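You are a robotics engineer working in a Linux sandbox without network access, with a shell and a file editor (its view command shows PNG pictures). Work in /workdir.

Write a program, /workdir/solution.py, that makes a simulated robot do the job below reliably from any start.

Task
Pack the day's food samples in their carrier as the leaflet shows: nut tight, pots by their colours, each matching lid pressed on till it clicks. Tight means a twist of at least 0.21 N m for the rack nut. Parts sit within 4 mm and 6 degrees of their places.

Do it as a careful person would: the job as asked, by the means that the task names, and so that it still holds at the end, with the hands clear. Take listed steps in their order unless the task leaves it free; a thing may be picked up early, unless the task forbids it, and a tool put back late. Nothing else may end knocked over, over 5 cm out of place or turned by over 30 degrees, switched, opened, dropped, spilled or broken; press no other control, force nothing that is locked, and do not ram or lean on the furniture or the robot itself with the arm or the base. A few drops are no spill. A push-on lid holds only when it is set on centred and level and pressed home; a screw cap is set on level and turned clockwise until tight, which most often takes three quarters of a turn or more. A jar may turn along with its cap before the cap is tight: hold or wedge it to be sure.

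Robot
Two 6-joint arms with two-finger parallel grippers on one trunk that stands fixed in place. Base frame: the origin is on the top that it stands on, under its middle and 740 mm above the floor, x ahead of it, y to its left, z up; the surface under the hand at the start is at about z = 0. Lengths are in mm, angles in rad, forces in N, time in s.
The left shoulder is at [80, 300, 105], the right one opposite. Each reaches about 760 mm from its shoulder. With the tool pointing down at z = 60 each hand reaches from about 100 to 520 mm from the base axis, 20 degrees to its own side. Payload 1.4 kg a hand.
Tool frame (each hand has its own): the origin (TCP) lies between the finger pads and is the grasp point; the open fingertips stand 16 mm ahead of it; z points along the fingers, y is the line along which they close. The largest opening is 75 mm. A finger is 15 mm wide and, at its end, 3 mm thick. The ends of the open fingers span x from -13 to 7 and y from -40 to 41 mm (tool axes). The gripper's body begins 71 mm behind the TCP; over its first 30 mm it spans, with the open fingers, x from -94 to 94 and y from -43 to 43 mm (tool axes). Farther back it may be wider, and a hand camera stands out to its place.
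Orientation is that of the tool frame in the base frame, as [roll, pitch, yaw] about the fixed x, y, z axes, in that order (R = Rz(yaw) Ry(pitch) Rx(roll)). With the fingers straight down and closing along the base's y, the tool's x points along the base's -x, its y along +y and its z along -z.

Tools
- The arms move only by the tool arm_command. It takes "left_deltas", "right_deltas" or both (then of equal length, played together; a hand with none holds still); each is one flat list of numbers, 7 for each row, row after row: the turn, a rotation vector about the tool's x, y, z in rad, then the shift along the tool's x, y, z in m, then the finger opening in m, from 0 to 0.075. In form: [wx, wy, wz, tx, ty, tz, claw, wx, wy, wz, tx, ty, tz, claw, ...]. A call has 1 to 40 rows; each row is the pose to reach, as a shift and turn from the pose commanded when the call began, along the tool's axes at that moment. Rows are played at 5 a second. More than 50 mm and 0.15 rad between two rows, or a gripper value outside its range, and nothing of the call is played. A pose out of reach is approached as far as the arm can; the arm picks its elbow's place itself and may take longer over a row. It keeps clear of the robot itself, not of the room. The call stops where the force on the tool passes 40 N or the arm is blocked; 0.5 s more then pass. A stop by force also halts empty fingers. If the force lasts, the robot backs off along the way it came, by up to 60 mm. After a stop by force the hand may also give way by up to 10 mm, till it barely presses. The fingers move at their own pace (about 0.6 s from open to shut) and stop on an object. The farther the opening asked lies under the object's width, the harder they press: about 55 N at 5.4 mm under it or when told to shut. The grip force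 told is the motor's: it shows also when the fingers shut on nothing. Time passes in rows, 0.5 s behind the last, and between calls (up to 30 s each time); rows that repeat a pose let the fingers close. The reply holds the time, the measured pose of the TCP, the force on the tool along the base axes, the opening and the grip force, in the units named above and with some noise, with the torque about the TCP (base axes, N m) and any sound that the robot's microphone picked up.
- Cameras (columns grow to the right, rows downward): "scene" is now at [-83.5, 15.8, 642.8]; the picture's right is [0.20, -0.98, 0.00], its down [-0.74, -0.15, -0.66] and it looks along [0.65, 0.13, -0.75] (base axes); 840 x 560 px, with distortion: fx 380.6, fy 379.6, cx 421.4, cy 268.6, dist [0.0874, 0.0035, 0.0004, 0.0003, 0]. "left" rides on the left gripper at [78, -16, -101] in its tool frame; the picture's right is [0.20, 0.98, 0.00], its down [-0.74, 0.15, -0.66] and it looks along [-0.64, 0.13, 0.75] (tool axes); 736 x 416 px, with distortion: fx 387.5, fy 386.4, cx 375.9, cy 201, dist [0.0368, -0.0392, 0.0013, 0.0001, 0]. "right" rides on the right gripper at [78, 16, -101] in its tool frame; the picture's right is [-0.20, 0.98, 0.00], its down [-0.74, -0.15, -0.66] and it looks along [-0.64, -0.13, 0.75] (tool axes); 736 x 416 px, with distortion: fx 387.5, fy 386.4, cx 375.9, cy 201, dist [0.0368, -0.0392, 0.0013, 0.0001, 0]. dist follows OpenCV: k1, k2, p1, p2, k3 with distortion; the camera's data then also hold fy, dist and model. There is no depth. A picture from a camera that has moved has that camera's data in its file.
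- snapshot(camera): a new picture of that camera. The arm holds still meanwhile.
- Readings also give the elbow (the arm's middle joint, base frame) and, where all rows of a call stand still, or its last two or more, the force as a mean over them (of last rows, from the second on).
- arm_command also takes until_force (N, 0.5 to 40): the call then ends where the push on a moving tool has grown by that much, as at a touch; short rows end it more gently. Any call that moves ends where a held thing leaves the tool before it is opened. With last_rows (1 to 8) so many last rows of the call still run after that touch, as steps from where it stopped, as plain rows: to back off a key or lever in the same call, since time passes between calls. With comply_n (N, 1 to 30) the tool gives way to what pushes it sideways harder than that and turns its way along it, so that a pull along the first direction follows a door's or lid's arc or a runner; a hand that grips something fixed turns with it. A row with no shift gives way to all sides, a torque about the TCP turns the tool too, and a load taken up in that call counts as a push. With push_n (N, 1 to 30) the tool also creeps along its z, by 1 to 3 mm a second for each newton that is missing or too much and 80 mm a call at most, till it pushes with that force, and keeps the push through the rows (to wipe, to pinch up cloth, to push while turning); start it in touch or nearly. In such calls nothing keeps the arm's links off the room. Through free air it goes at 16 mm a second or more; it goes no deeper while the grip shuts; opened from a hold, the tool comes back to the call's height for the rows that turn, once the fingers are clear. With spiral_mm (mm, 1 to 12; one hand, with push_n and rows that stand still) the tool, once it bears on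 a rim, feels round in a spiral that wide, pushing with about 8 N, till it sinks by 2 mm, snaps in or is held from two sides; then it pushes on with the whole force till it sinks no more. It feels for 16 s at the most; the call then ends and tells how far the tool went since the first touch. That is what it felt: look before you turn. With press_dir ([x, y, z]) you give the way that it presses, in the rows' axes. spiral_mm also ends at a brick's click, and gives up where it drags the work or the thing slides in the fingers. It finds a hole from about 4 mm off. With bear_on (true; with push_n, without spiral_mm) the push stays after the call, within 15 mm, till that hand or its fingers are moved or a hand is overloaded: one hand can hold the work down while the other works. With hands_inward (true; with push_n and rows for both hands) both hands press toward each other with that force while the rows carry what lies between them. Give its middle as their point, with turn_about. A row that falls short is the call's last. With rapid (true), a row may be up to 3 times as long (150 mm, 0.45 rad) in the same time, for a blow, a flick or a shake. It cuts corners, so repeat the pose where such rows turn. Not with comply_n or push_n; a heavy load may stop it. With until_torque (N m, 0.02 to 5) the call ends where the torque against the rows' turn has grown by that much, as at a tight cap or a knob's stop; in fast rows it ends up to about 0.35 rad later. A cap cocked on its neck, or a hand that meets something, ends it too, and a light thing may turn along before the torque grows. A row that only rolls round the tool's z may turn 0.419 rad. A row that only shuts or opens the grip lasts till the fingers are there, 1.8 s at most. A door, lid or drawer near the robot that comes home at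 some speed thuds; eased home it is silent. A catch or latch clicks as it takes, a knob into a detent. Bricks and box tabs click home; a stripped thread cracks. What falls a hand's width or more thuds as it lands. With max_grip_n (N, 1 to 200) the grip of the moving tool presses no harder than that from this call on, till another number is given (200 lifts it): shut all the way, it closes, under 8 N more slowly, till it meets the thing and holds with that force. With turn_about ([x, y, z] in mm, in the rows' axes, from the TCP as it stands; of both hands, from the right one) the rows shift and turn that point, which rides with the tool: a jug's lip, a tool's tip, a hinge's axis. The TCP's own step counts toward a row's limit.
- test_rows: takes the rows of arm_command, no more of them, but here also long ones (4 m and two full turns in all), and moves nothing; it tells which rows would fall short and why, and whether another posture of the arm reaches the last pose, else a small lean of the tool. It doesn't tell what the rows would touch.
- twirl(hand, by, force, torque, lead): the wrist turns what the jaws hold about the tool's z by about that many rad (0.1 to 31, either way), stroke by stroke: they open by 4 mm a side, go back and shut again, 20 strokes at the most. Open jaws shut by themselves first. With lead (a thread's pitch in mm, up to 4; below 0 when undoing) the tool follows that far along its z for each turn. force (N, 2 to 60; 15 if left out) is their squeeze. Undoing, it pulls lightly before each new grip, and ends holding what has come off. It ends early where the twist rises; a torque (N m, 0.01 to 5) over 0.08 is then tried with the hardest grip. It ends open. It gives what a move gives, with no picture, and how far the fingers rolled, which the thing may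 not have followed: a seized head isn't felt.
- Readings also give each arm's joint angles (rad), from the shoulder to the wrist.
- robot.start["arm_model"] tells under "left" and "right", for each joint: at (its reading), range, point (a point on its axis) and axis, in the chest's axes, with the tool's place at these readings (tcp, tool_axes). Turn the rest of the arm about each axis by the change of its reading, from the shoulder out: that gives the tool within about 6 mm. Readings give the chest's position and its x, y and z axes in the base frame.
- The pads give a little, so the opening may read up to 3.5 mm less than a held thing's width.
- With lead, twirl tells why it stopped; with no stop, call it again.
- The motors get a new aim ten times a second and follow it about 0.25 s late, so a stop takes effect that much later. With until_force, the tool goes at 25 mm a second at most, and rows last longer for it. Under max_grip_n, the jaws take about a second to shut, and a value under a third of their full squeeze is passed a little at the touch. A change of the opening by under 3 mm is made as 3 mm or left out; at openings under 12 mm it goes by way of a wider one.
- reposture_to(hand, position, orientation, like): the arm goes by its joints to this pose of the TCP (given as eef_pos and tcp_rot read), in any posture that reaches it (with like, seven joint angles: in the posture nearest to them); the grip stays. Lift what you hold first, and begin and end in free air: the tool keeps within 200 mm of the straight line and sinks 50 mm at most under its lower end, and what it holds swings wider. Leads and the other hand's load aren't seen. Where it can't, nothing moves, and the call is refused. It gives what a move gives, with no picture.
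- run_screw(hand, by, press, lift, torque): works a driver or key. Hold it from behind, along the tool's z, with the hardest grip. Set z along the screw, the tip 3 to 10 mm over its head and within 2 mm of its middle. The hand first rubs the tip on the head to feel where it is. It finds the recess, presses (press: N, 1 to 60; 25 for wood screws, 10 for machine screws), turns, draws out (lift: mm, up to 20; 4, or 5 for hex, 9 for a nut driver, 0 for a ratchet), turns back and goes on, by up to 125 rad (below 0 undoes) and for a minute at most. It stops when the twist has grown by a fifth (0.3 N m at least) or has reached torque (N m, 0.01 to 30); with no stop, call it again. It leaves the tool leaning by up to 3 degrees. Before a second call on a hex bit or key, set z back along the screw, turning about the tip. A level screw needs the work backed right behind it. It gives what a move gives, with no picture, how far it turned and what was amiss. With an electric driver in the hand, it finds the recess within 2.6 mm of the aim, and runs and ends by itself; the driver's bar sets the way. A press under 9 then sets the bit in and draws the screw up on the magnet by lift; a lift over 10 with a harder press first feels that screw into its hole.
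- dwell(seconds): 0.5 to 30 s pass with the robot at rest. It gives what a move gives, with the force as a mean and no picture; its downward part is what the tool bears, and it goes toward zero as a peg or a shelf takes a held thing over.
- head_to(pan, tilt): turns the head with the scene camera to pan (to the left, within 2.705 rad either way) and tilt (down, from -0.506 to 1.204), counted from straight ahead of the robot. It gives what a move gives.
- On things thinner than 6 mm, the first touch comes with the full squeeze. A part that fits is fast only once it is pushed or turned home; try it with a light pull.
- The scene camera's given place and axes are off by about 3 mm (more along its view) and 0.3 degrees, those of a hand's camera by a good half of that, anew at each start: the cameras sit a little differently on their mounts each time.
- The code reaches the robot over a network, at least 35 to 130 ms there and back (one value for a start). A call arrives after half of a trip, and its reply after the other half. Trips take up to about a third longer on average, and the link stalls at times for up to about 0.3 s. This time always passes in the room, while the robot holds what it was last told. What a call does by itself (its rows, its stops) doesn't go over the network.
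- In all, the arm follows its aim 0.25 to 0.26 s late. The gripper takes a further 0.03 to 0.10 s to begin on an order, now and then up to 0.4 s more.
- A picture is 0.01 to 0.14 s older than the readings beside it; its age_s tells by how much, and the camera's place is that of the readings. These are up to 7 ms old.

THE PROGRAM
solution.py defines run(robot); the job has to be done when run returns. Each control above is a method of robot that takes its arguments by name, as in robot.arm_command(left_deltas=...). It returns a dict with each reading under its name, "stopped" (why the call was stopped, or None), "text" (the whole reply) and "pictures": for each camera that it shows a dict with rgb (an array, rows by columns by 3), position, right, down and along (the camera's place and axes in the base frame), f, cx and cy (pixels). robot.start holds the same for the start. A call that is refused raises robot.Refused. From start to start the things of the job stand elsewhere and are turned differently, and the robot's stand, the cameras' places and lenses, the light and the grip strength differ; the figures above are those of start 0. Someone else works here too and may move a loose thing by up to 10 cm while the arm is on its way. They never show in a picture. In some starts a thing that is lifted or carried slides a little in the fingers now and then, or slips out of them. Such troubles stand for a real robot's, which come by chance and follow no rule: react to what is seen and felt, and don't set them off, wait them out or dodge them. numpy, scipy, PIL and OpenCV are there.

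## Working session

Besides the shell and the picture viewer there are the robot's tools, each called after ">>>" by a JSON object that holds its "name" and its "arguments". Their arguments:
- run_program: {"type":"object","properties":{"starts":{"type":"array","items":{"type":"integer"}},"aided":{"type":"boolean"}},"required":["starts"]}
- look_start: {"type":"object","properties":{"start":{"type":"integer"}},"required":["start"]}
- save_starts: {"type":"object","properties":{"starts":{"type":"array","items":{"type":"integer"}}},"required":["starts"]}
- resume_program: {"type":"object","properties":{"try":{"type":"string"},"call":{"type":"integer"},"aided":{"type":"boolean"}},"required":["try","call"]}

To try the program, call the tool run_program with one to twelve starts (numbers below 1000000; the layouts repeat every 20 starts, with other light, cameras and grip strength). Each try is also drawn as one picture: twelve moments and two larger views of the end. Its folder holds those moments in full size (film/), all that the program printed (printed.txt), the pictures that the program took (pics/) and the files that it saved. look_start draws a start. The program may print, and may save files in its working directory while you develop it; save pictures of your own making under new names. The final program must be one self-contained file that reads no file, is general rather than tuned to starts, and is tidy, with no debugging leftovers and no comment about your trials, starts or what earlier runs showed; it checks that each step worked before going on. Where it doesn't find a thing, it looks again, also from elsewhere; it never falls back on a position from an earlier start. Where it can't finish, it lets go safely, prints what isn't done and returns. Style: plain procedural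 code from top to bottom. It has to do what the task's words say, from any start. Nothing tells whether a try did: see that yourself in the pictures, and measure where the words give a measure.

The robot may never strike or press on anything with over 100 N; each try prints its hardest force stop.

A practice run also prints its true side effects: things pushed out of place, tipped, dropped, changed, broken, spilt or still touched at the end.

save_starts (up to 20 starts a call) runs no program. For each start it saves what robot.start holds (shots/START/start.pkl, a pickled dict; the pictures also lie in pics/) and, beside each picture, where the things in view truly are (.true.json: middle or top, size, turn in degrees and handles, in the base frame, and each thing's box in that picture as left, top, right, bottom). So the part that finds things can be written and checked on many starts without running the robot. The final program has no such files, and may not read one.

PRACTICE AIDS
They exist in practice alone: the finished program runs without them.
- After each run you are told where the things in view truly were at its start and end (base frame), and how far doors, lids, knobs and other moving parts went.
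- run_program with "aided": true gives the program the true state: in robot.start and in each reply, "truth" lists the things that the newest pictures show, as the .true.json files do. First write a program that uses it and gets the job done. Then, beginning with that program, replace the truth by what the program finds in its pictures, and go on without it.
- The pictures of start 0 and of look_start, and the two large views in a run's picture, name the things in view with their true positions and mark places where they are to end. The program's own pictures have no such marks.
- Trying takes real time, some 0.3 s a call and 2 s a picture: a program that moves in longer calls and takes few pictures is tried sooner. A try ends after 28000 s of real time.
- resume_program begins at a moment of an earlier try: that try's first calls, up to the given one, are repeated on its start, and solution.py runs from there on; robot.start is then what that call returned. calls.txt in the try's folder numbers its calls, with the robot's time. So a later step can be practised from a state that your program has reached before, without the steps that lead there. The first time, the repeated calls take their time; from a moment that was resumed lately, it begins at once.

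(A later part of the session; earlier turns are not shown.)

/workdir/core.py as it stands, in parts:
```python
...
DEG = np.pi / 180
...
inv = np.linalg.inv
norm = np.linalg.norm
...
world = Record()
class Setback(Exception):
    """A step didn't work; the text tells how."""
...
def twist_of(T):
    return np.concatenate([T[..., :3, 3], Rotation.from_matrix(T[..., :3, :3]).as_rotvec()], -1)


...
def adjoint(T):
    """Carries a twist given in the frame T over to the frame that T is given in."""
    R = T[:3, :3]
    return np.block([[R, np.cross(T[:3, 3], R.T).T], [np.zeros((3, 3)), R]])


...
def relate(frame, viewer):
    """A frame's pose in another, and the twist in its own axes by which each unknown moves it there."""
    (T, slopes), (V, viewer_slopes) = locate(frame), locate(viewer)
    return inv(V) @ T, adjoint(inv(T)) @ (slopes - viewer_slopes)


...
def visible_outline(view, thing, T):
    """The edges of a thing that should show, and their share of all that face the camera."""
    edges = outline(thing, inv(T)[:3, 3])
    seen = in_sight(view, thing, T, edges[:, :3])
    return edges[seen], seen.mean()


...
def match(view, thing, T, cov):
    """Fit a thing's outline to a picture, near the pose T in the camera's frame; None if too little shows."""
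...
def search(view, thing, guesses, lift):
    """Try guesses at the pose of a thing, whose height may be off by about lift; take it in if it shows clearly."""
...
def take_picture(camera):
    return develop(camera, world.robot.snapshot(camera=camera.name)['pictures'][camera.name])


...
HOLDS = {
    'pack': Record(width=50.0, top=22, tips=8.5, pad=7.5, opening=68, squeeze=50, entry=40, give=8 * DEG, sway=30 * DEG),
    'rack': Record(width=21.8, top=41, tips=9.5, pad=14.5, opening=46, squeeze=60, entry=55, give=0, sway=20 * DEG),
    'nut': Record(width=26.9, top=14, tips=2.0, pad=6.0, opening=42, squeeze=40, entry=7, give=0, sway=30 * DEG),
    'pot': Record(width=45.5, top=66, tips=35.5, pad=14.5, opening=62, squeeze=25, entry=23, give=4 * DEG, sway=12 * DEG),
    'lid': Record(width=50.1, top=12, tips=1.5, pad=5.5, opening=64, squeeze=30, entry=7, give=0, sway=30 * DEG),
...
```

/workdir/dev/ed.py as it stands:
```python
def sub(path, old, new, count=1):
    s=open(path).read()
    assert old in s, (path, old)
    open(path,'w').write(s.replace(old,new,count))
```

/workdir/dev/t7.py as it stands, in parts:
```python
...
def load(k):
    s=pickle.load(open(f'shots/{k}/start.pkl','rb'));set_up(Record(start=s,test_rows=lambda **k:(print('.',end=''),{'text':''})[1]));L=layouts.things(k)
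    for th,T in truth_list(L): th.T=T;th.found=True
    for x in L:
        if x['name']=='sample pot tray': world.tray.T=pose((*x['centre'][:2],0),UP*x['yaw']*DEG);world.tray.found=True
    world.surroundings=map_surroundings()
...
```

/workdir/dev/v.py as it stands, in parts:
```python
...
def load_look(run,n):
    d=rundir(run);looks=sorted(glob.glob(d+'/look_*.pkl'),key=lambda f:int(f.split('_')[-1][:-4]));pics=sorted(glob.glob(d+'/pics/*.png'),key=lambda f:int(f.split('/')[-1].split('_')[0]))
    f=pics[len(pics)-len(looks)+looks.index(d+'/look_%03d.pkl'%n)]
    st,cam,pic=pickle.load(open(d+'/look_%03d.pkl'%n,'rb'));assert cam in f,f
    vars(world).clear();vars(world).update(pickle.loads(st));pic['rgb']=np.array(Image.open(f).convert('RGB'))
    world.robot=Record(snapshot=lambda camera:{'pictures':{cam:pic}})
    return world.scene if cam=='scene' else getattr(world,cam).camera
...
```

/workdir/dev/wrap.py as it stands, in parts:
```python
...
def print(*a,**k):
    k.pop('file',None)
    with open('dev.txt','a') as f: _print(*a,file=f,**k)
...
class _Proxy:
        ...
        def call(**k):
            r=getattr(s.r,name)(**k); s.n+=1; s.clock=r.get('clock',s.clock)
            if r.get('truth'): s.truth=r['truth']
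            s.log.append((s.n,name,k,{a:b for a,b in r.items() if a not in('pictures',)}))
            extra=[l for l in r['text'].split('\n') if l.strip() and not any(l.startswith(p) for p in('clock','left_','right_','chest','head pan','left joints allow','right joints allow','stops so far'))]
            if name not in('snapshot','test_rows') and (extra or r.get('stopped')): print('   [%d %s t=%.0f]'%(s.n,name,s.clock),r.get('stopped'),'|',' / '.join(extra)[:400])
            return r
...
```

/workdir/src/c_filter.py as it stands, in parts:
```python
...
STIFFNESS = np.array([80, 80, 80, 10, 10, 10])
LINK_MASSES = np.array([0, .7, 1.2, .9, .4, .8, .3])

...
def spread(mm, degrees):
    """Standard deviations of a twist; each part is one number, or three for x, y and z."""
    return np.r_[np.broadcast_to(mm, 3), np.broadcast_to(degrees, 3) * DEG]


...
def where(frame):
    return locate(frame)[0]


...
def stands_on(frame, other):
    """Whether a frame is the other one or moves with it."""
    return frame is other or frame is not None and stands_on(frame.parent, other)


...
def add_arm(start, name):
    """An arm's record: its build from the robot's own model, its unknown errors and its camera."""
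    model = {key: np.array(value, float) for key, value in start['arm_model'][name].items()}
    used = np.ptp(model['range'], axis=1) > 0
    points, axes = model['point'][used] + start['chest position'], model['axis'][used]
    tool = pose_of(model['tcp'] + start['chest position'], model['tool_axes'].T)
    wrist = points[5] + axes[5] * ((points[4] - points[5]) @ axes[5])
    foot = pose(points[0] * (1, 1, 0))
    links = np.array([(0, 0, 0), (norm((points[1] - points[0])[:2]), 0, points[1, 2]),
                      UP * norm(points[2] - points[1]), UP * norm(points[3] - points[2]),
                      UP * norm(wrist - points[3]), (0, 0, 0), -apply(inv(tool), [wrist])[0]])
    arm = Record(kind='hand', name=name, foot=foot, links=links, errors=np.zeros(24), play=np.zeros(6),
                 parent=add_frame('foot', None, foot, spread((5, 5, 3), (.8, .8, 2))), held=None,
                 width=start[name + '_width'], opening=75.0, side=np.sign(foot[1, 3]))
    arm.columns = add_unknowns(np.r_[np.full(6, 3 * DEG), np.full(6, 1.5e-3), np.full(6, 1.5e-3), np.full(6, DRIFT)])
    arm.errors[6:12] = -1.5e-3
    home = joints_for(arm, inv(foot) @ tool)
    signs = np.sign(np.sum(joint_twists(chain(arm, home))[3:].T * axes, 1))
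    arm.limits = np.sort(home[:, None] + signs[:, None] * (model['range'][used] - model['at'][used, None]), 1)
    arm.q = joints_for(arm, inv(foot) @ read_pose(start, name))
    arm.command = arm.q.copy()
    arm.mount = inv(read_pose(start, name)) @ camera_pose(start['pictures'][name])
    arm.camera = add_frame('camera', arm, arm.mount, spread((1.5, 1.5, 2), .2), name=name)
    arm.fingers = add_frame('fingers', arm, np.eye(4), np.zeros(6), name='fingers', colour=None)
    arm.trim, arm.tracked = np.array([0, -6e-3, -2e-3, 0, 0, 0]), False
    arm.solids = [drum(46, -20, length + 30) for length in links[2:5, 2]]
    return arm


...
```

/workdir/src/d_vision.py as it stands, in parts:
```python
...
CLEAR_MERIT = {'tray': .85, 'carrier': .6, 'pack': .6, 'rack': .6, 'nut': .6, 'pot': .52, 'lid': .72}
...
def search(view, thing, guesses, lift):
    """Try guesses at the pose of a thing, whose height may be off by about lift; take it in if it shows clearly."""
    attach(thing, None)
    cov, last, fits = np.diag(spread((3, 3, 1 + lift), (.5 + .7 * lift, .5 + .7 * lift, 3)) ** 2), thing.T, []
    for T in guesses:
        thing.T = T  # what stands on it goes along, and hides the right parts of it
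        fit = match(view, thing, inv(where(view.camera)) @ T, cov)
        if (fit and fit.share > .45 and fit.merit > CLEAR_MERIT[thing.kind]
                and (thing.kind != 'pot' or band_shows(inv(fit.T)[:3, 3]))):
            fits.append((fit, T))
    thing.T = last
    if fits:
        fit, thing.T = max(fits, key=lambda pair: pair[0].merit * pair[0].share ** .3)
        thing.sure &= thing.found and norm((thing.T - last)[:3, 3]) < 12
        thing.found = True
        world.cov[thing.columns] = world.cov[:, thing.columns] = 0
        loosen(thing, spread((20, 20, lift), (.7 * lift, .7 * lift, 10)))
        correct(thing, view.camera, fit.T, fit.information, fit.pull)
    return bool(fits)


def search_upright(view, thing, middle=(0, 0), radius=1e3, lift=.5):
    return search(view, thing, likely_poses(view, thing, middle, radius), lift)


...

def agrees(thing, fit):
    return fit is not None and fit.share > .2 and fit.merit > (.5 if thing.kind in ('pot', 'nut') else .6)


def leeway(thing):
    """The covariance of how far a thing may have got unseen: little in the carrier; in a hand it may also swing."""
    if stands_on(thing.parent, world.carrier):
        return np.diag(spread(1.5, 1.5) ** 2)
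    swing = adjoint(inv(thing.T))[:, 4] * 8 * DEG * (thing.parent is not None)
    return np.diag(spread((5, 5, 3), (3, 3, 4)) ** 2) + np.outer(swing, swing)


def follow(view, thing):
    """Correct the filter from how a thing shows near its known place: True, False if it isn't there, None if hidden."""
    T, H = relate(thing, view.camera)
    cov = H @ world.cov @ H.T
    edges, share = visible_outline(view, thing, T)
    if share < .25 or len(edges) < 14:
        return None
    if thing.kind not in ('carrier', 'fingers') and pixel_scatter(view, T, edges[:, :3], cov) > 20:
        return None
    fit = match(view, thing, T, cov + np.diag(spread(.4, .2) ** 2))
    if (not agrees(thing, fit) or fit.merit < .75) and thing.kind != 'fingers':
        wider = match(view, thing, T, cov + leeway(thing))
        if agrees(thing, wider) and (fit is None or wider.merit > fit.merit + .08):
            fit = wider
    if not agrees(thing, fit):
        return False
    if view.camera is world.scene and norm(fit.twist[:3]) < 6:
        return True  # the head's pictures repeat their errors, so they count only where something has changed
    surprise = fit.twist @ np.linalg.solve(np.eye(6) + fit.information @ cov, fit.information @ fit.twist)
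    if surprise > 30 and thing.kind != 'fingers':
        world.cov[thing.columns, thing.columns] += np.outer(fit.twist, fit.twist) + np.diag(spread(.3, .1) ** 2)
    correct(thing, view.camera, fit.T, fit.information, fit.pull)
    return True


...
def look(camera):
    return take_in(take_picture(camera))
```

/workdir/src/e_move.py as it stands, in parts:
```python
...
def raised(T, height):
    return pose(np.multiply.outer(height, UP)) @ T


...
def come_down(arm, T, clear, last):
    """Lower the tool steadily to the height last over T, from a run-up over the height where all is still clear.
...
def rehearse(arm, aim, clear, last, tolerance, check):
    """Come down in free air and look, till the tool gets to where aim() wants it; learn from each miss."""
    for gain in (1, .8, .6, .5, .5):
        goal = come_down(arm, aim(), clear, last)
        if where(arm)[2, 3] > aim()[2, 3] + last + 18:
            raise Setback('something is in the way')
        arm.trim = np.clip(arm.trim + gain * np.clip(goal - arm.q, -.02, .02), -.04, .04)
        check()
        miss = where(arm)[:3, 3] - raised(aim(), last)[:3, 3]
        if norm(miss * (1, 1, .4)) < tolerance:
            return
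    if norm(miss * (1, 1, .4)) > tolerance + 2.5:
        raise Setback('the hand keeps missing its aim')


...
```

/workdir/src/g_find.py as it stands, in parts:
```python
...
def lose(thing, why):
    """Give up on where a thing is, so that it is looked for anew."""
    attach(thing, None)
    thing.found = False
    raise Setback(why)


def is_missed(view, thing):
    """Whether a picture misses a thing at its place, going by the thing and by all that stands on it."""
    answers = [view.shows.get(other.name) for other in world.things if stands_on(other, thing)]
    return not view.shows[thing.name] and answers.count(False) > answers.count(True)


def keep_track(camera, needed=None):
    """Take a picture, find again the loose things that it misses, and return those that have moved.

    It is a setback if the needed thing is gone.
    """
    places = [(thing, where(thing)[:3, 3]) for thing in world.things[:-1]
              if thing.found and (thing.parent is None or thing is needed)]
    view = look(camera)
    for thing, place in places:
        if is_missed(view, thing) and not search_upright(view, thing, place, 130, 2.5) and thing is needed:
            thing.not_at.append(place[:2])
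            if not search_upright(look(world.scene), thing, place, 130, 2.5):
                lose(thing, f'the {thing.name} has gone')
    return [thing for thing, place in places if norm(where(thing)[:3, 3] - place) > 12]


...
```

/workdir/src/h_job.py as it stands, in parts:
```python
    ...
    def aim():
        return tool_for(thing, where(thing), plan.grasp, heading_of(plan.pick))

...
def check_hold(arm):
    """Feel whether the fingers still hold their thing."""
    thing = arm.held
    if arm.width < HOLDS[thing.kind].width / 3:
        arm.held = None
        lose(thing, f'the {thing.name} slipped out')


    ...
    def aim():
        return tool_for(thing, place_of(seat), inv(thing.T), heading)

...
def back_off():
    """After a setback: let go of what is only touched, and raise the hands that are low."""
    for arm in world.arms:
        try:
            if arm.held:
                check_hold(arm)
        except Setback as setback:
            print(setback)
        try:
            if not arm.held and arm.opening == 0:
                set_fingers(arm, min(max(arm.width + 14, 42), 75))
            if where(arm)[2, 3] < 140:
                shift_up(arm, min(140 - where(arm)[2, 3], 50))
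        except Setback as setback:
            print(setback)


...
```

```bash
cd /workdir && cat > dev/t23.py <<'E'
import pickle,numpy as np,glob,sys,re
np.set_printoptions(precision=1,suppress=True,linewidth=200)
tot=0
for f in sorted(glob.glob('/workdir/runs/*/dev.txt')):
    held=None
    for l in open(f):
        if l.startswith('PLAN'):
            nm=re.match(r'PLAN (.*?) (left|right)',l); name,arm=nm.groups(); held=None
            short=''.join(w[0] if i<len(name.split())-1 else w for i,w in enumerate(name.split()))
        if l.startswith('  gripped'): held=short;tot+=1;k=0
        if l.startswith('  placed') or l.startswith('DROP') or 'slipped' in l or l.startswith('TIGHTEN'): held=None
        if held and l.startswith('  look') and ' '+arm+':' in l:
            k+=1
            m=re.search(r'(!!)?\b'+held+r' ([\d.]+)/([\d.]+) ([\d.]+),([\d.]+)',l)
            if m and (m[1] or float(m[4])>4.5 or float(m[5])>6): print(f.split('/')[-2],l.split(':')[0],'look#',k,m[0])
print(tot)
E
python3 dev/t23.py > /tmp/sl.txt; wc -l /tmp/sl.txt; cut -c1-150 /tmp/sl.txt | tail -70
```

```text
150 /tmp/sl.txt
024_start33   look 1501 right look# 8 !!glid 0.60/0.8 0.0,0.0
024_start33   look 1530 right look# 1 !!glid 0.60/0.8 0.0,0.0
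024_start33   look 1532 right look# 2 !!glid 0.60/0.8 0.0,0.0
024_start33   look 1536 right look# 4 !!glid 0.61/0.8 0.0,0.0
024_start33   look 1544 right look# 5 !!glid 0.50/0.8 0.0,0.0
024_start33   look 1548 right look# 7 !!glid 0.60/0.8 0.0,0.0
024_start33   look 1558 right look# 9 !!glid 0.53/0.8 0.0,0.0
024_start33   look 1564 right look# 12 !!glid 0.60/0.8 0.0,0.0
024_start4   look 116 right look# 1 nut 0.92/0.8 4.3,8.1
024_start4   look 333 right look# 1 bpot 0.84/0.8 5.8,0.6
024_start4   look 451 right look# 2 !!glid 0.59/0.9 0.0,0.0
024_start6   look 93 left look# 4 !!cp2 0.48/0.6 0.0,0.0
024_start6   look 95 left look# 5 !!cp2 0.42/0.6 0.0,0.0
024_start6   look 97 left look# 6 !!cp2 0.34/0.6 0.0,0.0
024_start6   look 99 left look# 7 !!cp2 0.46/0.6 0.0,0.0
024_start6   look 101 left look# 8 !!cp2 0.37/0.6 0.0,0.0
024_start6   look 103 left look# 9 !!cp2 0.47/0.6 0.0,0.0
024_start6   look 113 left look# 10 !!cp2 0.35/0.6 0.0,0.0
024_start6   look 115 left look# 11 !!cp2 0.42/0.6 0.0,0.0
024_start6   look 117 left look# 12 !!cp2 0.32/0.6 0.0,0.0
024_start6   look 119 left look# 13 !!cp2 0.43/0.6 0.0,0.0
024_start6   look 130 left look# 14 cp2 0.69/0.6 4.3,13.0
024_start6   look 148 left look# 20 cp2 1.00/0.6 7.1,1.4
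024_start7   look 407 right look# 1 !!ylid 0.63/0.9 0.0,0.0
024_start7   look 421 right look# 4 ylid 0.72/1.0 5.6,0.6
027_start10   look 279 right look# 4 gpot 0.65/0.8 7.6,9.6
027_start10   look 293 right look# 8 !!gpot 0.45/0.8 0.0,0.0
027_start12   look 248 right look# 6 rpot 0.65/0.5 6.0,1.0
027_start12   look 429 left look# 1 !!glid 0.63/0.8 0.0,0.0
027_start33   look 368 right look# 1 !!glid 0.48/0.8 0.0,0.0
027_start33   look 383 right look# 4 glid 0.75/1.0 4.6,0.4
027_start39   look 73 left look# 4 cp2 0.89/0.6 10.3,13.8
029_start34   look 377 right look# 1 !!glid 0.59/0.8 0.0,0.0
029_start36   look 96 left look# 1 rack 0.75/0.5 0.1,8.4
029_start37   look 369 right look# 2 !!glid 0.59/0.8 0.0,0.0
029_start59   look 324 right look# 2 bpot 0.84/0.8 9.1,3.1
029_start59   look 384 right look# 4 rlid 0.77/1.0 5.6,0.2
030_start41   look 144 left look# 1 nut 0.65/0.7 5.5,9.1
030_start41   look 548 right look# 13 !!blid 0.14/0.7 0.0,0.0
030_start41   look 550 right look# 14 !!blid 0.32/1.0 0.0,0.0
030_start41   look 552 right look# 15 blid 1.00/0.9 9.9,26.4
030_start41   look 801 right look# 4 blid 0.80/0.9 0.4,10.3
030_start47   look 109 left look# 1 rack 0.87/0.6 5.1,2.3
030_start47   look 292 right look# 1 rpot 0.88/0.8 5.1,0.4
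030_start47   look 296 right look# 3 rpot 0.93/0.7 6.5,1.6
030_start47   look 447 right look# 1 !!ylid 0.65/0.8 0.0,0.0
031_start34   look 423 right look# 2 !!glid 0.58/0.9 0.0,0.0
031_start37   look 87 left look# 3 cp1 0.94/0.6 5.8,6.6
031_start37   look 89 left look# 4 cp1 0.96/0.6 7.3,9.9
031_start37   look 347 right look# 1 !!gpot 0.44/0.8 0.0,0.0
031_start37   look 436 right look# 1 !!glid 0.53/0.8 0.0,0.0
031_start41   look 116 left look# 2 rack 0.79/0.6 5.5,0.4
031_start42   look 141 left look# 1 rack 0.87/0.6 4.8,2.0
032_start42   look 319 left look# 1 !!bpot 0.30/0.9 0.0,0.0
032_start42   look 321 left look# 2 !!bpot 0.24/0.8 0.0,0.0
032_start42   look 323 left look# 3 !!bpot 0.33/0.9 0.0,0.0
032_start42   look 325 left look# 4 !!bpot 0.26/0.9 0.0,0.0
032_start42   look 327 left look# 5 !!bpot 0.30/0.9 0.0,0.0
032_start42   look 329 left look# 6 !!bpot 0.36/0.9 0.0,0.0
032_start42   look 331 left look# 7 !!bpot 0.29/0.9 0.0,0.0
032_start42   look 334 left look# 8 !!bpot 0.40/0.9 0.0,0.0
032_start42   look 336 left look# 9 bpot 0.52/0.9 13.1,5.7
032_start42   look 338 left look# 10 bpot 0.65/0.9 10.4,0.9
032_start42   look 340 left look# 11 !!bpot 0.20/0.9 0.0,0.0
032_start42   look 342 left look# 12 bpot 0.57/0.8 23.2,24.2
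032_start42   look 387 left look# 1 bpot 0.85/0.9 5.4,6.7
032_start42   look 549 right look# 1 ypot 0.76/0.9 5.5,0.6
032_start42   look 575 right look# 2 gpot 0.73/0.9 5.8,3.1
032_start47   look 122 left look# 5 cp2 1.00/0.8 8.0,1.7
569
```

```bash
cd /workdir && cat > dev/t24.py <<'E'
import numpy as np,glob,re
np.set_printoptions(precision=1,suppress=True,linewidth=200)
rows=[]
for f in sorted(glob.glob('/workdir/runs/0[23]*/dev.txt')):
    run=f.split('/')[-2]
    if int(run[:3])<27: continue
    last=None;k=0;prev=None
    for l in open(f):
        m=re.match(r'\s+rehearse at (\d+): track \[(.*?)\] miss \[(.*?)\] rot \[(.*?)\] trim \[(.*?)\]',l)
        if m:
            k=k+1 if m[1]==last else 0;last=m[1]
            t=np.array(m[2].split(),float);tr=np.array(m[5].split(),float)
            rows.append((run,int(m[1]),k,t,tr,prev if k else None));prev=t
        elif not l.startswith('  look'): last=None
print(len(rows))
T=np.array([r[3] for r in rows]);K=np.array([r[2] for r in rows]);TR=np.array([r[4] for r in rows])
for k in range(5): print(k,(K==k).sum(),'z pct',np.percentile(T[K==k,2],[0,1,50,99,100]),'lat',np.percentile(np.hypot(*T[K==k,:2].T),[50,99,100]))
print('trim',np.percentile(np.abs(TR),[50,99,99.7],axis=0))
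for r in rows:
    if (r[3][2]>8.5 or np.hypot(*r[3][:2])>11 or np.abs(r[4]).max()>27) and r[0]!='032_start42': print(*r)
E
python3 dev/t24.py
```

```text
1719
0 1508 z pct [-12.3  -8.4   0.1   6.6  76.8] lat [ 0.9  4.1 86.6]
1 128 z pct [-7.7 -7.  -0.1 56.  75.5] lat [ 0.9 14.4 69.9]
2 55 z pct [-10.6  -6.6   0.5  71.3  74.5] lat [ 0.8 19.8 25.1]
3 19 z pct [-10.6  -9.    0.9  72.4  72.8] lat [ 0.9 15.3 15.4]
4 9 z pct [-12.7 -12.1   1.1  72.   72. ] lat [ 1.7 15.1 15.5]
trim [[ 1.   4.   3.   3.   2.   3. ]
 [ 8.  25.8 21.  28.8 16.  12. ]
 [37.8 40.  40.  40.  21.  20.7]]
027_start12 28 0 [-1.5  0.  -0.3] [  1. -16.   5. -28.   2.   4.] None
029_start35 28 0 [ 0.7  0.5 -0.9] [ -1. -29.   8. -17.  -1.   4.] None
030_start41 0 1 [-1.1  2.4  2.8] [  5.  10.  16. -31.  31.   9.] [-1.4  1.5  3.5]
030_start41 0 2 [-0.5  1.5  2.7] [  6.  13.  19. -35.  38.   9.] [-1.1  2.4  2.8]
030_start45 20 0 [-9.3 -7.  76.8] [ 13.  12.  18. -18.  11. -14.] None
030_start45 20 1 [-9.1 -6.8 75.5] [ 22.  28.  34. -34.  11. -13.] [-9.3 -7.  76.8]
030_start45 20 2 [-9.2 -6.6 74.5] [ 29.  40.  40. -40.  12. -16.] [-9.1 -6.8 75.5]
030_start45 20 3 [-8.8 -6.3 72.8] [ 34.  40.  40. -40.   9. -14.] [-9.2 -6.6 74.5]
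030_start45 20 4 [-8.7 -5.9 72. ] [ 38.  40.  40. -40.   6. -13.] [-8.8 -6.3 72.8]
030_start45 20 0 [-11.3 -10.2  69.4] [ 40.  40.  40. -40. -14. -24.] None
030_start45 20 1 [-11.4 -10.5  71. ] [ 40.  40.  40. -40. -17. -21.] [-11.3 -10.2  69.4]
030_start45 20 2 [-11.7 -10.   68.6] [ 40.  40.  40. -40. -20. -21.] [-11.4 -10.5  71. ]
030_start45 20 3 [-11.3 -10.5  70.6] [ 40.  40.  40. -40. -22. -19.] [-11.7 -10.   68.6]
030_start45 20 4 [-11.5 -10.4  72. ] [ 40.  40.  40. -40. -22. -18.] [-11.3 -10.5  70.6]
031_start35 38 0 [ 4.3 -0.2 10.7] [ 0.  1. -1. -6.  2.  6.] None
032_start47 45 0 [-0.5 -0.4  0.8] [  1.  -5.  -2. -29. -15.   3.] None
```

```bash
cd /workdir && cp -r src /tmp/src_ctx9 && cat dev/ed.py && python3 - <<'E'
import sys; sys.path.insert(0,'dev')
from ed import sub
sub('src/d_vision.py','''    """The covariance of how far a thing may have got unseen: little in the carrier; in a hand it may also swing."""
    if stands_on(thing.parent, world.carrier):
        return np.diag(spread(1.5, 1.5) ** 2)
    swing = adjoint(inv(thing.T))[:, 4] * 8 * DEG * (thing.parent is not None)
    return np.diag(spread((5, 5, 3), (3, 3, 4)) ** 2) + np.outer(swing, swing)
''','''    """The covariance of how far a thing may have got unseen: little in the carrier; in a hand it may slide and swing."""
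    if thing.parent is None:
        return np.diag(spread((5, 5, 3), (3, 3, 4)) ** 2)
    if stands_on(thing.parent, world.carrier):
        return np.diag(spread(1.5, 1.5) ** 2)
    slide, swing = (HOLDS[thing.kind].top - HOLDS[thing.kind].tips) / 3, adjoint(inv(thing.T))[:, 4] * 8 * DEG
    return np.diag(spread((5, 5, slide), (3, 3, 4)) ** 2) + np.outer(swing, swing)
''')
sub('src/e_move.py','''    for gain in (1, .8, .6, .5, .5):
        goal = come_down(arm, aim(), clear, last)
        if where(arm)[2, 3] > aim()[2, 3] + last + 18:
            raise Setback('something is in the way')
        arm.trim = np.clip(arm.trim + gain * np.clip(goal - arm.q, -.02, .02), -.04, .04)
''','''    for gain, room in ((1, 14), (.8, 8), (.6, 8), (.5, 8), (.5, 8)):
        goal = come_down(arm, aim(), clear, last)
        lag = where(arm)[:3, 3] - raised(aim(), last)[:3, 3]
        if max(lag[2], norm(lag[:2])) > room:
            raise Setback('something is in the way')
        arm.trim = np.clip(arm.trim + gain * np.clip(goal - arm.q, -.02, .02), -.03, .03)
''')
sub('src/c_filter.py','''LINK_MASSES =''','''# What is added to the joint commands against the arm's sag, till better is learnt.
FIRST_TRIM = np.array([0, -6, -2, 0, 0, 0]) * 1e-3
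LINK_MASSES =''')
sub('src/c_filter.py','np.array([0, -6e-3, -2e-3, 0, 0, 0]), False','FIRST_TRIM, False')
sub('src/h_job.py','''    for arm in world.arms:
        try:
            if arm.held:
                check_hold(arm)
''','''    for arm in world.arms:
        arm.trim = FIRST_TRIM
        try:
            if arm.held:
                check_hold(arm)
''')
E
dev/build.sh; cat dev/t1.py | head -30; cat > dev/t25.py <<'E'
"""t25.py RUN name call... : replay looks, print the correction of one thing"""
import sys; sys.path.insert(0,'/workdir/dev'); sys.path.insert(0,'/workdir')
from v import *
for n in map(int,sys.argv[3:]):
    cam=load_look(sys.argv[1],n);th=[t for t in world.things if t.name==sys.argv[2]][0];T0=th.T.copy();v=look(cam)
    d=twist_of(inv(T0)@th.T);print(n,v.shows[th.name],d[:3].round(1),(d[3:]/DEG).round(1))
E
python3 dev/t25.py 032_start42 'blue pot' 319 321 323 325 327 329 331 334 340 387
```

```text
def sub(path, old, new, count=1):
    s=open(path).read()
    assert old in s, (path, old)
    open(path,'w').write(s.replace(old,new,count))
import sys; sys.path.insert(0,'.')
from core import *
import core,pickle,json,time
np.set_printoptions(precision=2,suppress=True,linewidth=200)
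FOOD={'lentil':'red','omelette':'blue','salad':'green','custard':'yellow'}
def truth_list(things):
    out=[];k=0
    for t in things:
        n=t['name'];th=None
        if n=='sample carrier': th=world.carrier
        elif n=='cold pack': th=world.packs[k];k+=1
        elif n=='pot rack': th=world.rack
        elif n=='rack nut': th=world.nut
        elif n.endswith('sample pot'): th=world.pots[FOOD[n.split()[0]]]
        elif n.endswith('pot lid'): th=world.lids[n.split()[0]]
        if th: out.append((th,pose((*t['centre'][:2],t['foot_top_z'][0]),(0,0,t['yaw']*DEG))))
    return out
def overlay(view,s=2,arms=False):
    im=cv2.resize(view.lens['rgb'],None,fx=s,fy=s,interpolation=cv2.INTER_CUBIC)
    def dot(q,c,r=18): cv2.circle(im,tuple(int(round(v)) for v in np.clip((q+.5)*s-.5,-9999,9999)*16),r,c,-1,cv2.LINE_AA,4)
    for th in world.things:
        if not th.found: continue
        T=relate(th,view.camera)[0];E,_=visible_outline(view,th,T)
        if len(E):
            u,n=project_edges(view,T,E);m,ex=nearest_edges(view,u,n,E[:,9],2)
            for q,ok in zip(u,ex&(abs(m)<.9)): dot(q,(0,255,0) if ok else (255,0,255))
    if arms:
        C=where(view.camera);g=np.mgrid[4:im.shape[1]//s:6,4:im.shape[0]//s:6].reshape(2,-1).T.astype(float);L=view.lens
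        xy=cv2.undistortPoints(g[:,None],np.array([[L['f'],0,L['cx']],[0,L['fy'],L['cy']],[0,0,1]]),L['dist'])[:,0]
        for q in g[hidden(apply(C,np.c_[xy,np.ones(len(g))]*1500),C[:3,3],view.arms,2.5)]: dot(q,(255,0,0),14)
319 True [ -1.4   3.5 -21.8] [2.7 1.5 4.1]
321 True [ -2.    4.4 -22.1] [3.5 1.8 1.8]
323 True [ -3.   5. -22.] [ 4.   2.9 -2.4]
325 True [  0.1   2.2 -21.8] [ 1.4 -0.1 -0. ]
327 True [ -0.3   2.4 -21.8] [1.6 0.3 2.5]
329 True [  0.3   1.9 -21.7] [ 1.1 -0.3  3.4]
331 True [  0.3   1.9 -21.5] [ 1.2 -0.1 -0.6]
334 True [ -2.    2.7 -21.1] [1.9 2.  0.7]
340 True [ 13.5 -19.7   4.8] [-20.9 -13.4   2. ]
387 True [5.3 0.3 0.7] [-0.3 -6.7  0.1]
```

```bash
cd /workdir && grep -n -B7 -A6 "carrier has gone" runs/032_start33/dev.txt runs/032_start42/dev.txt | sed 's/runs.032_start//; s/.dev.txt//' | cut -c1-230
```

```text
33-235-    rehearse at 0: track [-1.9  0.7  0.2] miss [-1.4  0.7  0.1] rot [ 0.2  0.3 -0.3] trim [ 1. -5. -0. -5. -1.  0.]
33-236-  gripped 43.9
33-237-== checkpoint 339 gripped t=959 cpu 120
33-238-  look 342 right: bpot 0.89/0.8 0.3,0.2 | !!ypot 0.50/0.3 0.0,0.0
33-239-  look search right carrier False ['0.04/0.1', '0.03/0.3', '0.00/0.2']
33-240-  look 343 scene: rlid 1.00/0.8 0.0,0.0
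33-241-  look search scene carrier False ['0.86/0.2', '0.47/0.2', '0.25/0.3']
33:242:the carrier has gone
33-243-  look 347 right: rlid 1.00/0.6 0.9,0.1 | blid 1.00/0.4 0.3,0.1 | glid 0.78/0.3 0.3,0.0 | rpot 0.95/0.5 0.4,0.1 | bpot 0.82/0.8 0.2,0.2 | ptray 0.91/0.3 0.2,0.0
33-244-  look 349 right: rlid 1.00/0.6 0.3,0.1 | blid 0.94/0.3 0.2,0.0 | ylid 1.00/0.3 0.2,0.0 | rpot 0.95/0.3 0.1,0.0 | bpot 0.88/0.8 0.1,0.1 | ptray 0.96/0.3 0.0,0.0
33-245-    rehearse at 35: track [ 1.8 -1.2 -2.6] miss [ 1.9 -1.4 -2.5] rot [-0.2 -0.5  0.1] trim [  2. -10.  -5.  12.  -4.   3.]
33-246-  look 351 right: rlid 1.00/0.6 0.2,0.0 | ylid 1.00/0.3 0.2,0.0 | bpot 0.87/0.7 0.1,0.1 | ptray 1.00/0.2 0.1,0.0
33-247-    rehearse at 28: track [-1.3 -0.1  1.4] miss [-1.2 -0.1  1.4] rot [-0.1 -0.1 -0.2] trim [ 7. -3. -3.  4. -4.  3.]
33-248-  look 353 right: rlid 1.00/0.6 0.1,0.0 | ylid 1.00/0.3 0.0,0.0 | bpot 0.88/0.8 0.0,0.1 | ptray 0.96/0.3 0.1,0.0
--
42-421-  look 510 right: rlid 0.98/0.8 1.4,0.2 | ylid 0.97/1.0 0.2,0.0 | ypot 0.77/0.8 0.7,0.7 | !!ptray 0.03/0.5 0.0,0.0
42-422-  look 512 right: rlid 0.98/0.7 1.1,0.2 | blid 1.00/0.4 0.5,0.1 | ylid 0.92/1.0 0.1,0.0 | bpot 0.54/0.4 1.1,0.2 | ypot 0.89/0.8 0.0,0.0 | !!ptray 0.05/0.4 0.0,0.0
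42-423-    rehearse at 35: track [-2.   0.4  1. ] miss [-1.4  0.9  1. ] rot [-0.4 -0.4  0.3] trim [ -1.  -2.  -2.  -2. -11.  -0.]
42-424-  look 514 right: rlid 1.00/0.7 0.1,0.0 | blid 0.91/0.5 0.1,0.0 | ylid 0.94/1.0 0.1,0.0 | !!bpot 0.52/0.4 0.0,0.0 | ypot 0.91/0.8 0.1,0.0 | !!ptray 0.05/0.5 0.0,0.0
42-425-  look search right carrier False ['0.19/0.1', '0.04/0.3', '0.04/0.3']
42-426-  look 515 scene: carrier 0.98/0.4 0.0,0.0 | rack 0.96/0.5 0.0,0.0 | rlid 1.00/1.0 0.0,0.0 | blid 1.00/1.0 0.0,0.0 | glid 1.00/1.0 0.0,0.0 | ylid 0.98/1.0 0.0,0.0 | rpot 0.94/1.0 0.0,0.0 | bpot 0.74/0.8 0.0,0.0 | gpot 0.88/
42-427-  look search scene carrier False ['0.83/0.4', '0.42/0.6', '0.37/0.3']
42:428:the carrier has gone
42-429-  look 519 right: rlid 0.80/0.8 0.8,0.1 | glid 0.74/0.5 0.3,0.1 | gpot 0.93/0.5 0.2,0.0 | ypot 0.88/0.8 0.1,0.0
42-430-  look 521 right: rlid 0.98/0.8 0.4,0.1 | glid 0.83/0.5 0.4,0.1 | gpot 0.81/0.3 0.0,0.0 | ypot 0.89/0.8 0.0,0.0
42-431-    rehearse at 35: track [0.7 2.5 0.1] miss [1.  2.7 0.1] rot [ 0.8  0.1 -0.1] trim [ 3. -7. -1.  2.  6.  6.]
42-432-  look 523 right: rlid 0.98/0.8 0.1,0.0 | glid 0.69/0.4 0.2,0.0 | gpot 0.91/0.3 0.1,0.0 | ypot 0.89/0.8 0.0,0.0
42-433-    rehearse at 28: track [ 0.6  0.4 -1.2] miss [ 0.7  0.4 -1.2] rot [0.  0.2 0.1] trim [  1. -14.  -2.   7.   6.   7.]
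42-434-  lower_in left 2.9 off [-0.6 -0.4  2.9]
--
42-525-    rehearse at 0: track [ 1.  -0.9  4. ] miss [ 1.1 -0.2  4.1] rot [-0.3  0.3  0.1] trim [ -0.   5.  13. -22.  -1.   5.]
42-526-  gripped 49.8
42-527-== checkpoint 633 gripped t=1861 cpu 273
42-528-  look 635 right: blid 0.94/0.8 0.5,0.6 | !!bpot 0.38/0.4 0.0,0.0
42-529-  look search right carrier False ['0.21/0.2', '0.12/0.1', '0.06/0.1']
42-530-  look 636 scene: carrier 0.95/0.4 0.0,0.0 | rack 0.90/0.6 0.0,0.0 | rlid 1.00/1.0 0.0,0.0 | blid 0.85/0.5 0.0,0.0 | rpot 0.96/1.0 0.0,0.0 | bpot 0.76/0.8 0.0,0.0 | gpot 0.79/1.0 0.0,0.0 | ypot 0.91/1.0 0.0,0.0 | nut 0.81/0
42-531-  look search scene carrier False ['0.82/0.4', '0.58/0.5', '0.56/0.5']
42:532:the carrier has gone
42-533-  look 638 right: blid 0.96/0.9 0.0,0.1
42-534-  look 640 right: blid 0.96/0.9 0.1,0.1 | !!ptray 0.04/0.3 0.0,0.0
42-535-    rehearse at 19: track [ 0.8  0.2 -3.9] miss [ 0.7  0.2 -3.9] rot [-0.  -0.2 -0.1] trim [-2. -1.  4. -5. -4.  3.]
42-536-  look 642 right: blid 0.98/0.8 0.1,0.0 | !!ptray 0.05/0.3 0.0,0.0
42-537-    rehearse at 12: track [0.5 0.5 0.2] miss [0.4 0.5 0.2] rot [0.2 0.2 0.1] trim [-1. -3.  7. -7.  2.  4.]
42-538-  lower_in left -0.6 off [-2.9 -1.1 -0.6]
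```

```bash
cd /workdir && cat > dev/t26.py <<'E'
"""looks while a pot or lid is held over the carrier: what shows of the carrier"""
import sys,re,collections; sys.path.insert(0,'/workdir/dev'); sys.path.insert(0,'/workdir')
from v import *
from multiprocessing import Pool
def looks(pat):
    out=[]
    for f in sorted(glob.glob('/workdir/runs/%s/dev.txt'%pat)):
        held=None
        for l in open(f):
            if l.startswith('PLAN'): name,arm=re.match(r'PLAN (.*?) (left|right)',l).groups();held=None;relay='RELAY' in l
            elif l.startswith('  gripped'): held=name if not relay else None
            elif not l.startswith(('  look','    rehearse','==')): held=None
            m=re.match(r'  look (\d+) (left|right):',l)
            if held and m: out.append((f.split('/')[-2],int(m[1]),held))
    return out
def one(a):
    run,n,held=a
    cam=load_look(run,n);v=take_picture(cam);res=[]
    for th in (world.carrier,world.rack):
        T,H=relate(th,cam);E,sh=visible_outline(v,th,T);f=match(v,th,T,H@world.cov@H.T+np.diag(spread(.4,.2)**2)) if len(E)>=14 else None
        res+=[len(E),sh,f.merit if f else 0,norm(f.twist[:3]) if f else 0]
    return (run,n,held,res)
if __name__=='__main__':
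    L=[x for p in sys.argv[1:] for x in looks(p) if x[2][-3:] in('pot','lid','nut')]
    R=Pool(4).map(one,L);pickle.dump(R,open('/tmp/t26.pkl','wb'))
    for kind in('nut','pot','lid'):
        A=np.array([r[3] for r in R if r[2].endswith(kind)]);print(kind,len(A))
        for k,nm in((0,'carrier'),(4,'rack')):
            for lo,hi in((0,.05),(.05,.1),(.1,.15),(.15,.2),(.2,.25),(.25,1.1)):
                s=A[(A[:,k+1]>=lo)&(A[:,k+1]<hi)]
                if len(s): print('  ',nm,lo,len(s),'edges',np.median(s[:,k]),'merit',np.percentile(s[:,k+2],[0,5,50]),'shift',np.percentile(s[:,k+3],[50,95,100]))
E
nproc; time python3 dev/t26.py '029*' '032_start4[57]' '032_start59' '031_start3[3-7]'
```

```text
2
nut 44
   carrier 0.1 10 edges 34.0 merit [0.73 0.75 0.97] shift [0.66 1.37 1.72]
   carrier 0.15 14 edges 43.0 merit [0.78 0.82 0.94] shift [0.47 1.56 1.66]
   carrier 0.2 16 edges 54.5 merit [0.93 0.94 0.96] shift [0.59 2.34 2.63]
   carrier 0.25 4 edges 62.0 merit [0.85 0.86 0.91] shift [0.6  1.36 1.48]
   rack 0.25 44 edges 104.0 merit [0.86 0.89 0.95] shift [0.55 1.87 2.15]
pot 161
   carrier 0 7 edges 11.0 merit [0. 0. 0.] shift [0. 0. 0.]
   carrier 0.05 83 edges 17.0 merit [0.   0.   0.88] shift [0.5  1.41 2.28]
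   carrier 0.1 33 edges 28.0 merit [0.78 0.82 0.92] shift [0.71 1.16 1.21]
   carrier 0.15 18 edges 46.5 merit [0.78 0.82 0.92] shift [0.53 1.3  1.57]
   carrier 0.2 20 edges 50.0 merit [0.79 0.81 0.9 ] shift [0.39 0.7  0.8 ]
   rack 0.05 11 edges 21.0 merit [0.87 0.89 1.  ] shift [0.96 1.28 1.47]
   rack 0.1 58 edges 28.0 merit [0.81 0.88 0.96] shift [0.57 1.1  1.62]
   rack 0.15 39 edges 36.0 merit [0.89 0.9  0.97] shift [0.59 1.05 1.12]
   rack 0.2 8 edges 48.0 merit [0.96 0.96 0.98] shift [0.82 1.1  1.11]
   rack 0.25 45 edges 70.0 merit [0.84 0.86 0.94] shift [0.46 1.09 1.42]
lid 142
   carrier 0 16 edges 9.0 merit [0. 0. 0.] shift [0. 0. 0.]
   carrier 0.05 70 edges 16.0 merit [0.   0.   0.95] shift [0.3  1.06 1.59]
   carrier 0.1 22 edges 28.5 merit [0.88 0.92 0.99] shift [0.57 1.2  1.36]
   carrier 0.15 32 edges 43.0 merit [0.89 0.9  0.98] shift [0.41 0.95 1.22]
   carrier 0.2 2 edges 49.0 merit [0.94 0.94 0.94] shift [0.52 0.6  0.61]
   rack 0 2 edges 10.0 merit [0. 0. 0.] shift [0. 0. 0.]
   rack 0.05 35 edges 19.0 merit [0.   0.56 0.95] shift [0.41 0.7  1.56]
   rack 0.1 20 edges 29.5 merit [0.75 0.81 0.91] shift [0.43 1.04 1.87]
   rack 0.15 25 edges 40.0 merit [0.7  0.79 0.94] shift [0.42 0.95 1.  ]
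   rack 0.2 46 edges 48.0 merit [0.79 0.8  0.88] shift [0.48 0.86 1.  ]
   rack 0.25 14 edges 68.5 merit [0.85 0.85 0.93] shift [0.4  1.06 1.14]
real	0m46.961s
user	1m27.369s
sys	0m4.573s
```

```bash
cd /workdir && grep -H -E "NOTICED|has moved|has gone" runs/0{1,2}*/dev.txt | sed 's/runs.//; s/.dev.txt//' | uniq -c | cut -c1-110 | tail -40
```

```text
      1 026_start33:NOTICED ['rack', 'red lid', 'blue lid', 'green lid', 'green pot']
      2 026_start33:the cold pack 1 has gone
      1 026_start33:the cold pack 1 has moved
      1 026_start33:NOTICED ['cold pack 1']
      1 026_start33:the cold pack 2 has moved
      1 026_start33:the cold pack 1 has gone
      1 026_start33:the cold pack 1 has moved
      1 026_start33:NOTICED ['cold pack 1']
      1 026_start33:the cold pack 2 has moved
      1 026_start33:the cold pack 1 has moved
      1 026_start33:NOTICED ['cold pack 1']
      1 026_start33:the cold pack 2 has moved
      1 026_start33:the cold pack 1 has gone
      1 026_start33:the cold pack 2 has moved
      1 026_start33:the cold pack 1 has moved
      1 026_start33:NOTICED ['cold pack 1']
      1 026_start33:the cold pack 1 has moved
      1 026_start33:NOTICED ['cold pack 1']
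      2 026_start33:the cold pack 2 has moved
      1 026_start33:the cold pack 1 has moved
      1 026_start33:NOTICED ['cold pack 1']
      1 026_start33:the cold pack 1 has gone
      1 026_start33:the cold pack 1 has moved
      1 026_start39:NOTICED ['red lid', 'blue lid', 'yellow pot']
      1 026_start39:the cold pack 1 has moved
      1 026_start39:NOTICED ['cold pack 1']
      2 026_start39:the cold pack 2 has moved
      1 026_start39:the cold pack 1 has moved
      1 026_start39:NOTICED ['rack']
      2 026_start39:the cold pack 1 has moved
      1 026_start39:the cold pack 2 has moved
      3 026_start39:the cold pack 1 has moved
      1 026_start39:NOTICED ['red lid']
      1 026_start6:the cold pack 2 has moved
      1 027_start9:NOTICED ['yellow lid']
      1 027_start9:NOTICED ['nut']
      1 027_start9:the nut has moved
      1 028_start39:NOTICED ['cold pack 1']
      1 028_start39:the cold pack 1 has moved
      1 028_start9:NOTICED ['yellow lid']
```

```bash
cd /workdir && cat > dev/t27.py <<'E'
# true jumps of things that no hand is near
import pickle,numpy as np,glob
np.set_printoptions(precision=0,suppress=True,linewidth=200)
for f in sorted(glob.glob('/workdir/runs/*/log.pkl')):
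    L=[x for x in pickle.load(open(f,'rb')) if len(x)==4];prev=None;out=[]
    for n,name,k,r in L:
        if not r.get('truth') or 'left_eef_pos' not in r: continue
        cur=r['truth'];hands=[np.array(r[a+'_eef_pos']) for a in('left','right')]
        if prev:
            for t in cur:
                same=[u for u in prev[0] if u['name']==t['name']]
                if not same or len(same)<sum(u['name']==t['name'] for u in cur): continue
                u=min(same,key=lambda u:np.linalg.norm(np.subtract(u['centre'],t['centre'])));d=np.subtract(t['centre'],u['centre'])
                if np.linalg.norm(d[:2])>10 and abs(d[2])<2 and not any(r[a+'_finger_force']>8 and np.linalg.norm(np.array(r[a+'_eef_pos'])-t['centre'])<90 for a in('left','right')):
                    out.append('%d %s %s'%(n,t['name'],d[:2]))
        prev=(cur,hands)
    if out and len(out)<5: print(f.split('/')[-2],len(L),'; '.join(out))
E
python3 dev/t27.py | cut -c1-200
```

```text
010_start0 33 32 cold pack [13. 28.]
021_start2 471 282 salad sample pot [22. 53.]
024_start33 1708 738 green pot lid [-37.  92.]; 820 green pot lid [ 11. -15.]
024_start6 591 487 green pot lid [-58.  64.]
026_start33 140 6 sample carrier [ 30. -19.]; 7 sample carrier [14. -8.]
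026_start39 98 6 sample carrier [29. -7.]
026_start6 454 68 cold pack [ 66. -21.]
027_start9 425 125 rack nut [ 14. -34.]
029_start59 437 78 cold pack [  8. -20.]
030_start41 948 114 salad sample pot [ 11. -28.]; 670 yellow pot lid [26. 36.]
030_start45 231 213 leaflet [  0. -22.]
030_start47 557 431 yellow pot lid [56. 66.]; 472 green pot lid [-16.  47.]
031_start34 505 106 pot rack [  7. -26.]; 287 salad sample pot [-16.  -1.]; 445 yellow pot lid [10.  6.]
031_start35 551 466 blue pot lid [-2. 19.]
031_start36 507 472 yellow pot lid [15. 21.]
031_start37 518 16 sample carrier [-97.  -2.]
031_start41 491 431 blue pot lid [ 3. 14.]
032_start35 359 121 pot rack [ 12. -43.]
032_start45 534 161 rack nut [27. 48.]
032_start47 567 73 cold pack [-64.  -1.]; 135 pot rack [ 11. -31.]; 379 blue pot lid [22.  3.]
```

```bash
cd /workdir && python3 - <<'E'
import sys; sys.path.insert(0,'dev')
from ed import sub
sub('src/d_vision.py','''        if (fit and fit.share > .45 and fit.merit > CLEAR_MERIT[thing.kind]
''','''        if (fit and fit.share > (.3 if thing is world.carrier else .45) and fit.merit > CLEAR_MERIT[thing.kind]
''')
sub('src/d_vision.py','''def agrees(thing, fit):
    return fit is not None and fit.share > .2 and fit.merit''','''def least_share(thing):
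    """How much of its outline a thing has to show to be judged; of the rack in the carrier, a hole or two will do."""
    return .085 if thing is world.rack and thing.parent is world.carrier else .25


def agrees(thing, fit):
    return fit is not None and fit.share > .8 * least_share(thing) and fit.merit''')
sub('src/d_vision.py','''    if share < .25 or len(edges) < 14:
        return None
    if thing.kind not in''','''    if share < least_share(thing) or len(edges) < 14:
        return None
    if thing.kind not in''')
sub('src/g_find.py','''            thing.not_at.append(place[:2])
            if not search_upright(look(world.scene), thing, place, 130, 2.5):
                lose(thing, f'the {thing.name} has gone')
''','''            overview = look(world.scene)
            if thing is not world.carrier:
                thing.not_at.append(place[:2])
            elif overview.shows[thing.name] or overview.shows.get(world.rack.name) and stands_on(world.rack, thing):
                continue
            if not search_upright(overview, thing, place, 130, 2.5):
                lose(thing, f'the {thing.name} has gone')
''')
E
grep -n "def agrees" -A2 src/d_vision.py
```

```text
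303:def agrees(thing, fit):
304-    return fit is not None and fit.share > .8 * least_share(thing) and fit.merit > (.5 if thing.kind in ('pot', 'nut') else .6)
305-
```

```bash
cd /workdir && python3 - <<'E'
import sys; sys.path.insert(0,'dev')
from ed import sub
sub('src/g_find.py',''' or overview.shows.get(world.rack.name) and stands_on(world.rack, thing):''',':')
sub('src/d_vision.py','''    return fit is not None and fit.share > .8 * least_share(thing) and fit.merit > (.5 if thing.kind in ('pot', 'nut') else .6)
''','''    least_merit = .5 if thing.kind in ('pot', 'nut') else .6
    return fit is not None and fit.share > .8 * least_share(thing) and fit.merit > least_merit
''')
E
dev/build.sh; cat > dev/t28.py <<'E'
"""replay all looks of runs with the present code; print where the answers are False or corrections large"""
import sys,re; sys.path.insert(0,'/workdir/dev'); sys.path.insert(0,'/workdir')
from v import *
from t26 import looks
from multiprocessing import Pool
def one(a):
    run,n,held=a
    cam=load_look(run,n);th=[t for t in world.things if t.name==held][0];T0=th.T.copy();R0=relate(world.rack,cam)[0];v=look(cam)
    d=twist_of(inv(T0)@th.T);e=twist_of(inv(R0)@relate(world.rack,cam)[0])
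    return run,n,held,v.shows.get(held),norm(d[:3]),norm(d[3:5])/DEG,v.shows.get('rack'),norm(e[:3]),norm(e[3:])/DEG,is_missed(v,world.carrier)
if __name__=='__main__':
    L=[x for p in sys.argv[1:] for x in looks(p)]
    R=Pool(2).map(one,L)
    print(len(R),'rack seen',sum(r[6] is True for r in R))
    for r in R:
        if r[3] is False or r[4]>3.5 or r[5]>5 or r[6] is False or (r[2]!='rack' and (r[7]>2.5 or r[8]>1.5)) or r[9]: print(*[round(x,1) if isinstance(x,float) else x for x in r])
E
time python3 dev/t28.py '029*' '032_start4[57]' '032_start59' '032_start33' '031_start3[3-7]'
```

```text
multiprocessing.pool.RemoteTraceback: 
"""
Traceback (most recent call last):
  File "/workdir/dev/t28.py", line 8, in one
    cam=load_look(run,n);th=[t for t in world.things if t.name==held][0];T0=th.T.copy();R0=relate(world.rack,cam)[0];v=look(cam)
                                                                                                                       ~~~~^^^^^
  File "/workdir/core.py", line 882, in look
    return take_in(take_picture(camera))
  File "/workdir/core.py", line 876, in take_in
    thing.sure |= hand.kind == 'hand' and bool(view.shows[thing.name])
    ^^^^^^^^^^
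AttributeError: 'types.SimpleNamespace' object has no attribute 'sure'
"""

The above exception was the direct cause of the following exception:

Traceback (most recent call last):
  File "/workdir/dev/t28.py", line 13, in <module>
    R=Pool(2).map(one,L)
AttributeError: 'types.SimpleNamespace' object has no attribute 'sure'

real	1m48.368s
user	3m27.500s
sys	0m5.618s
```

```bash
cd /workdir && python3 - <<'E'
import sys; sys.path.insert(0,'dev')
from ed import sub
sub('dev/v.py',"    world.robot=Record(","    for t in world.things: vars(t).setdefault('sure',True);vars(t).setdefault('not_at',[])\n    world.robot=Record(")
E
time python3 dev/t28.py '029*' '032_start4[57]' '032_start59' '032_start33' '031_start3[3-7]'
```

```text
508 rack seen 407
029_start38 97 rack True 3.7 0.3 True 3.7 0.6 False
029_start59 322 blue pot True 12.7 2.1 True 0.6 0.1 False
029_start59 324 blue pot True 9.4 2.9 True 0.3 0.1 False
032_start47 56 cold pack 1 True 1.1 0.1 None 5.7 0.6 False
032_start47 58 cold pack 1 True 4.1 4.6 None 1.1 0.1 False
031_start34 346 blue pot True 3.8 0.4 True 1.0 0.2 False
031_start34 372 yellow pot True 3.8 1.0 True 0.3 0.1 False
031_start34 423 green lid False 0.0 0.0 True 0.8 0.1 False
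031_start37 87 cold pack 1 True 5.8 6.6 None 0.4 0.1 False
031_start37 89 cold pack 1 True 7.4 9.9 None 0.6 0.1 False
031_start37 436 green lid False 0.0 0.0 None 0.8 0.1 False
real	3m34.155s
user	6m50.776s
sys	0m11.442s
```

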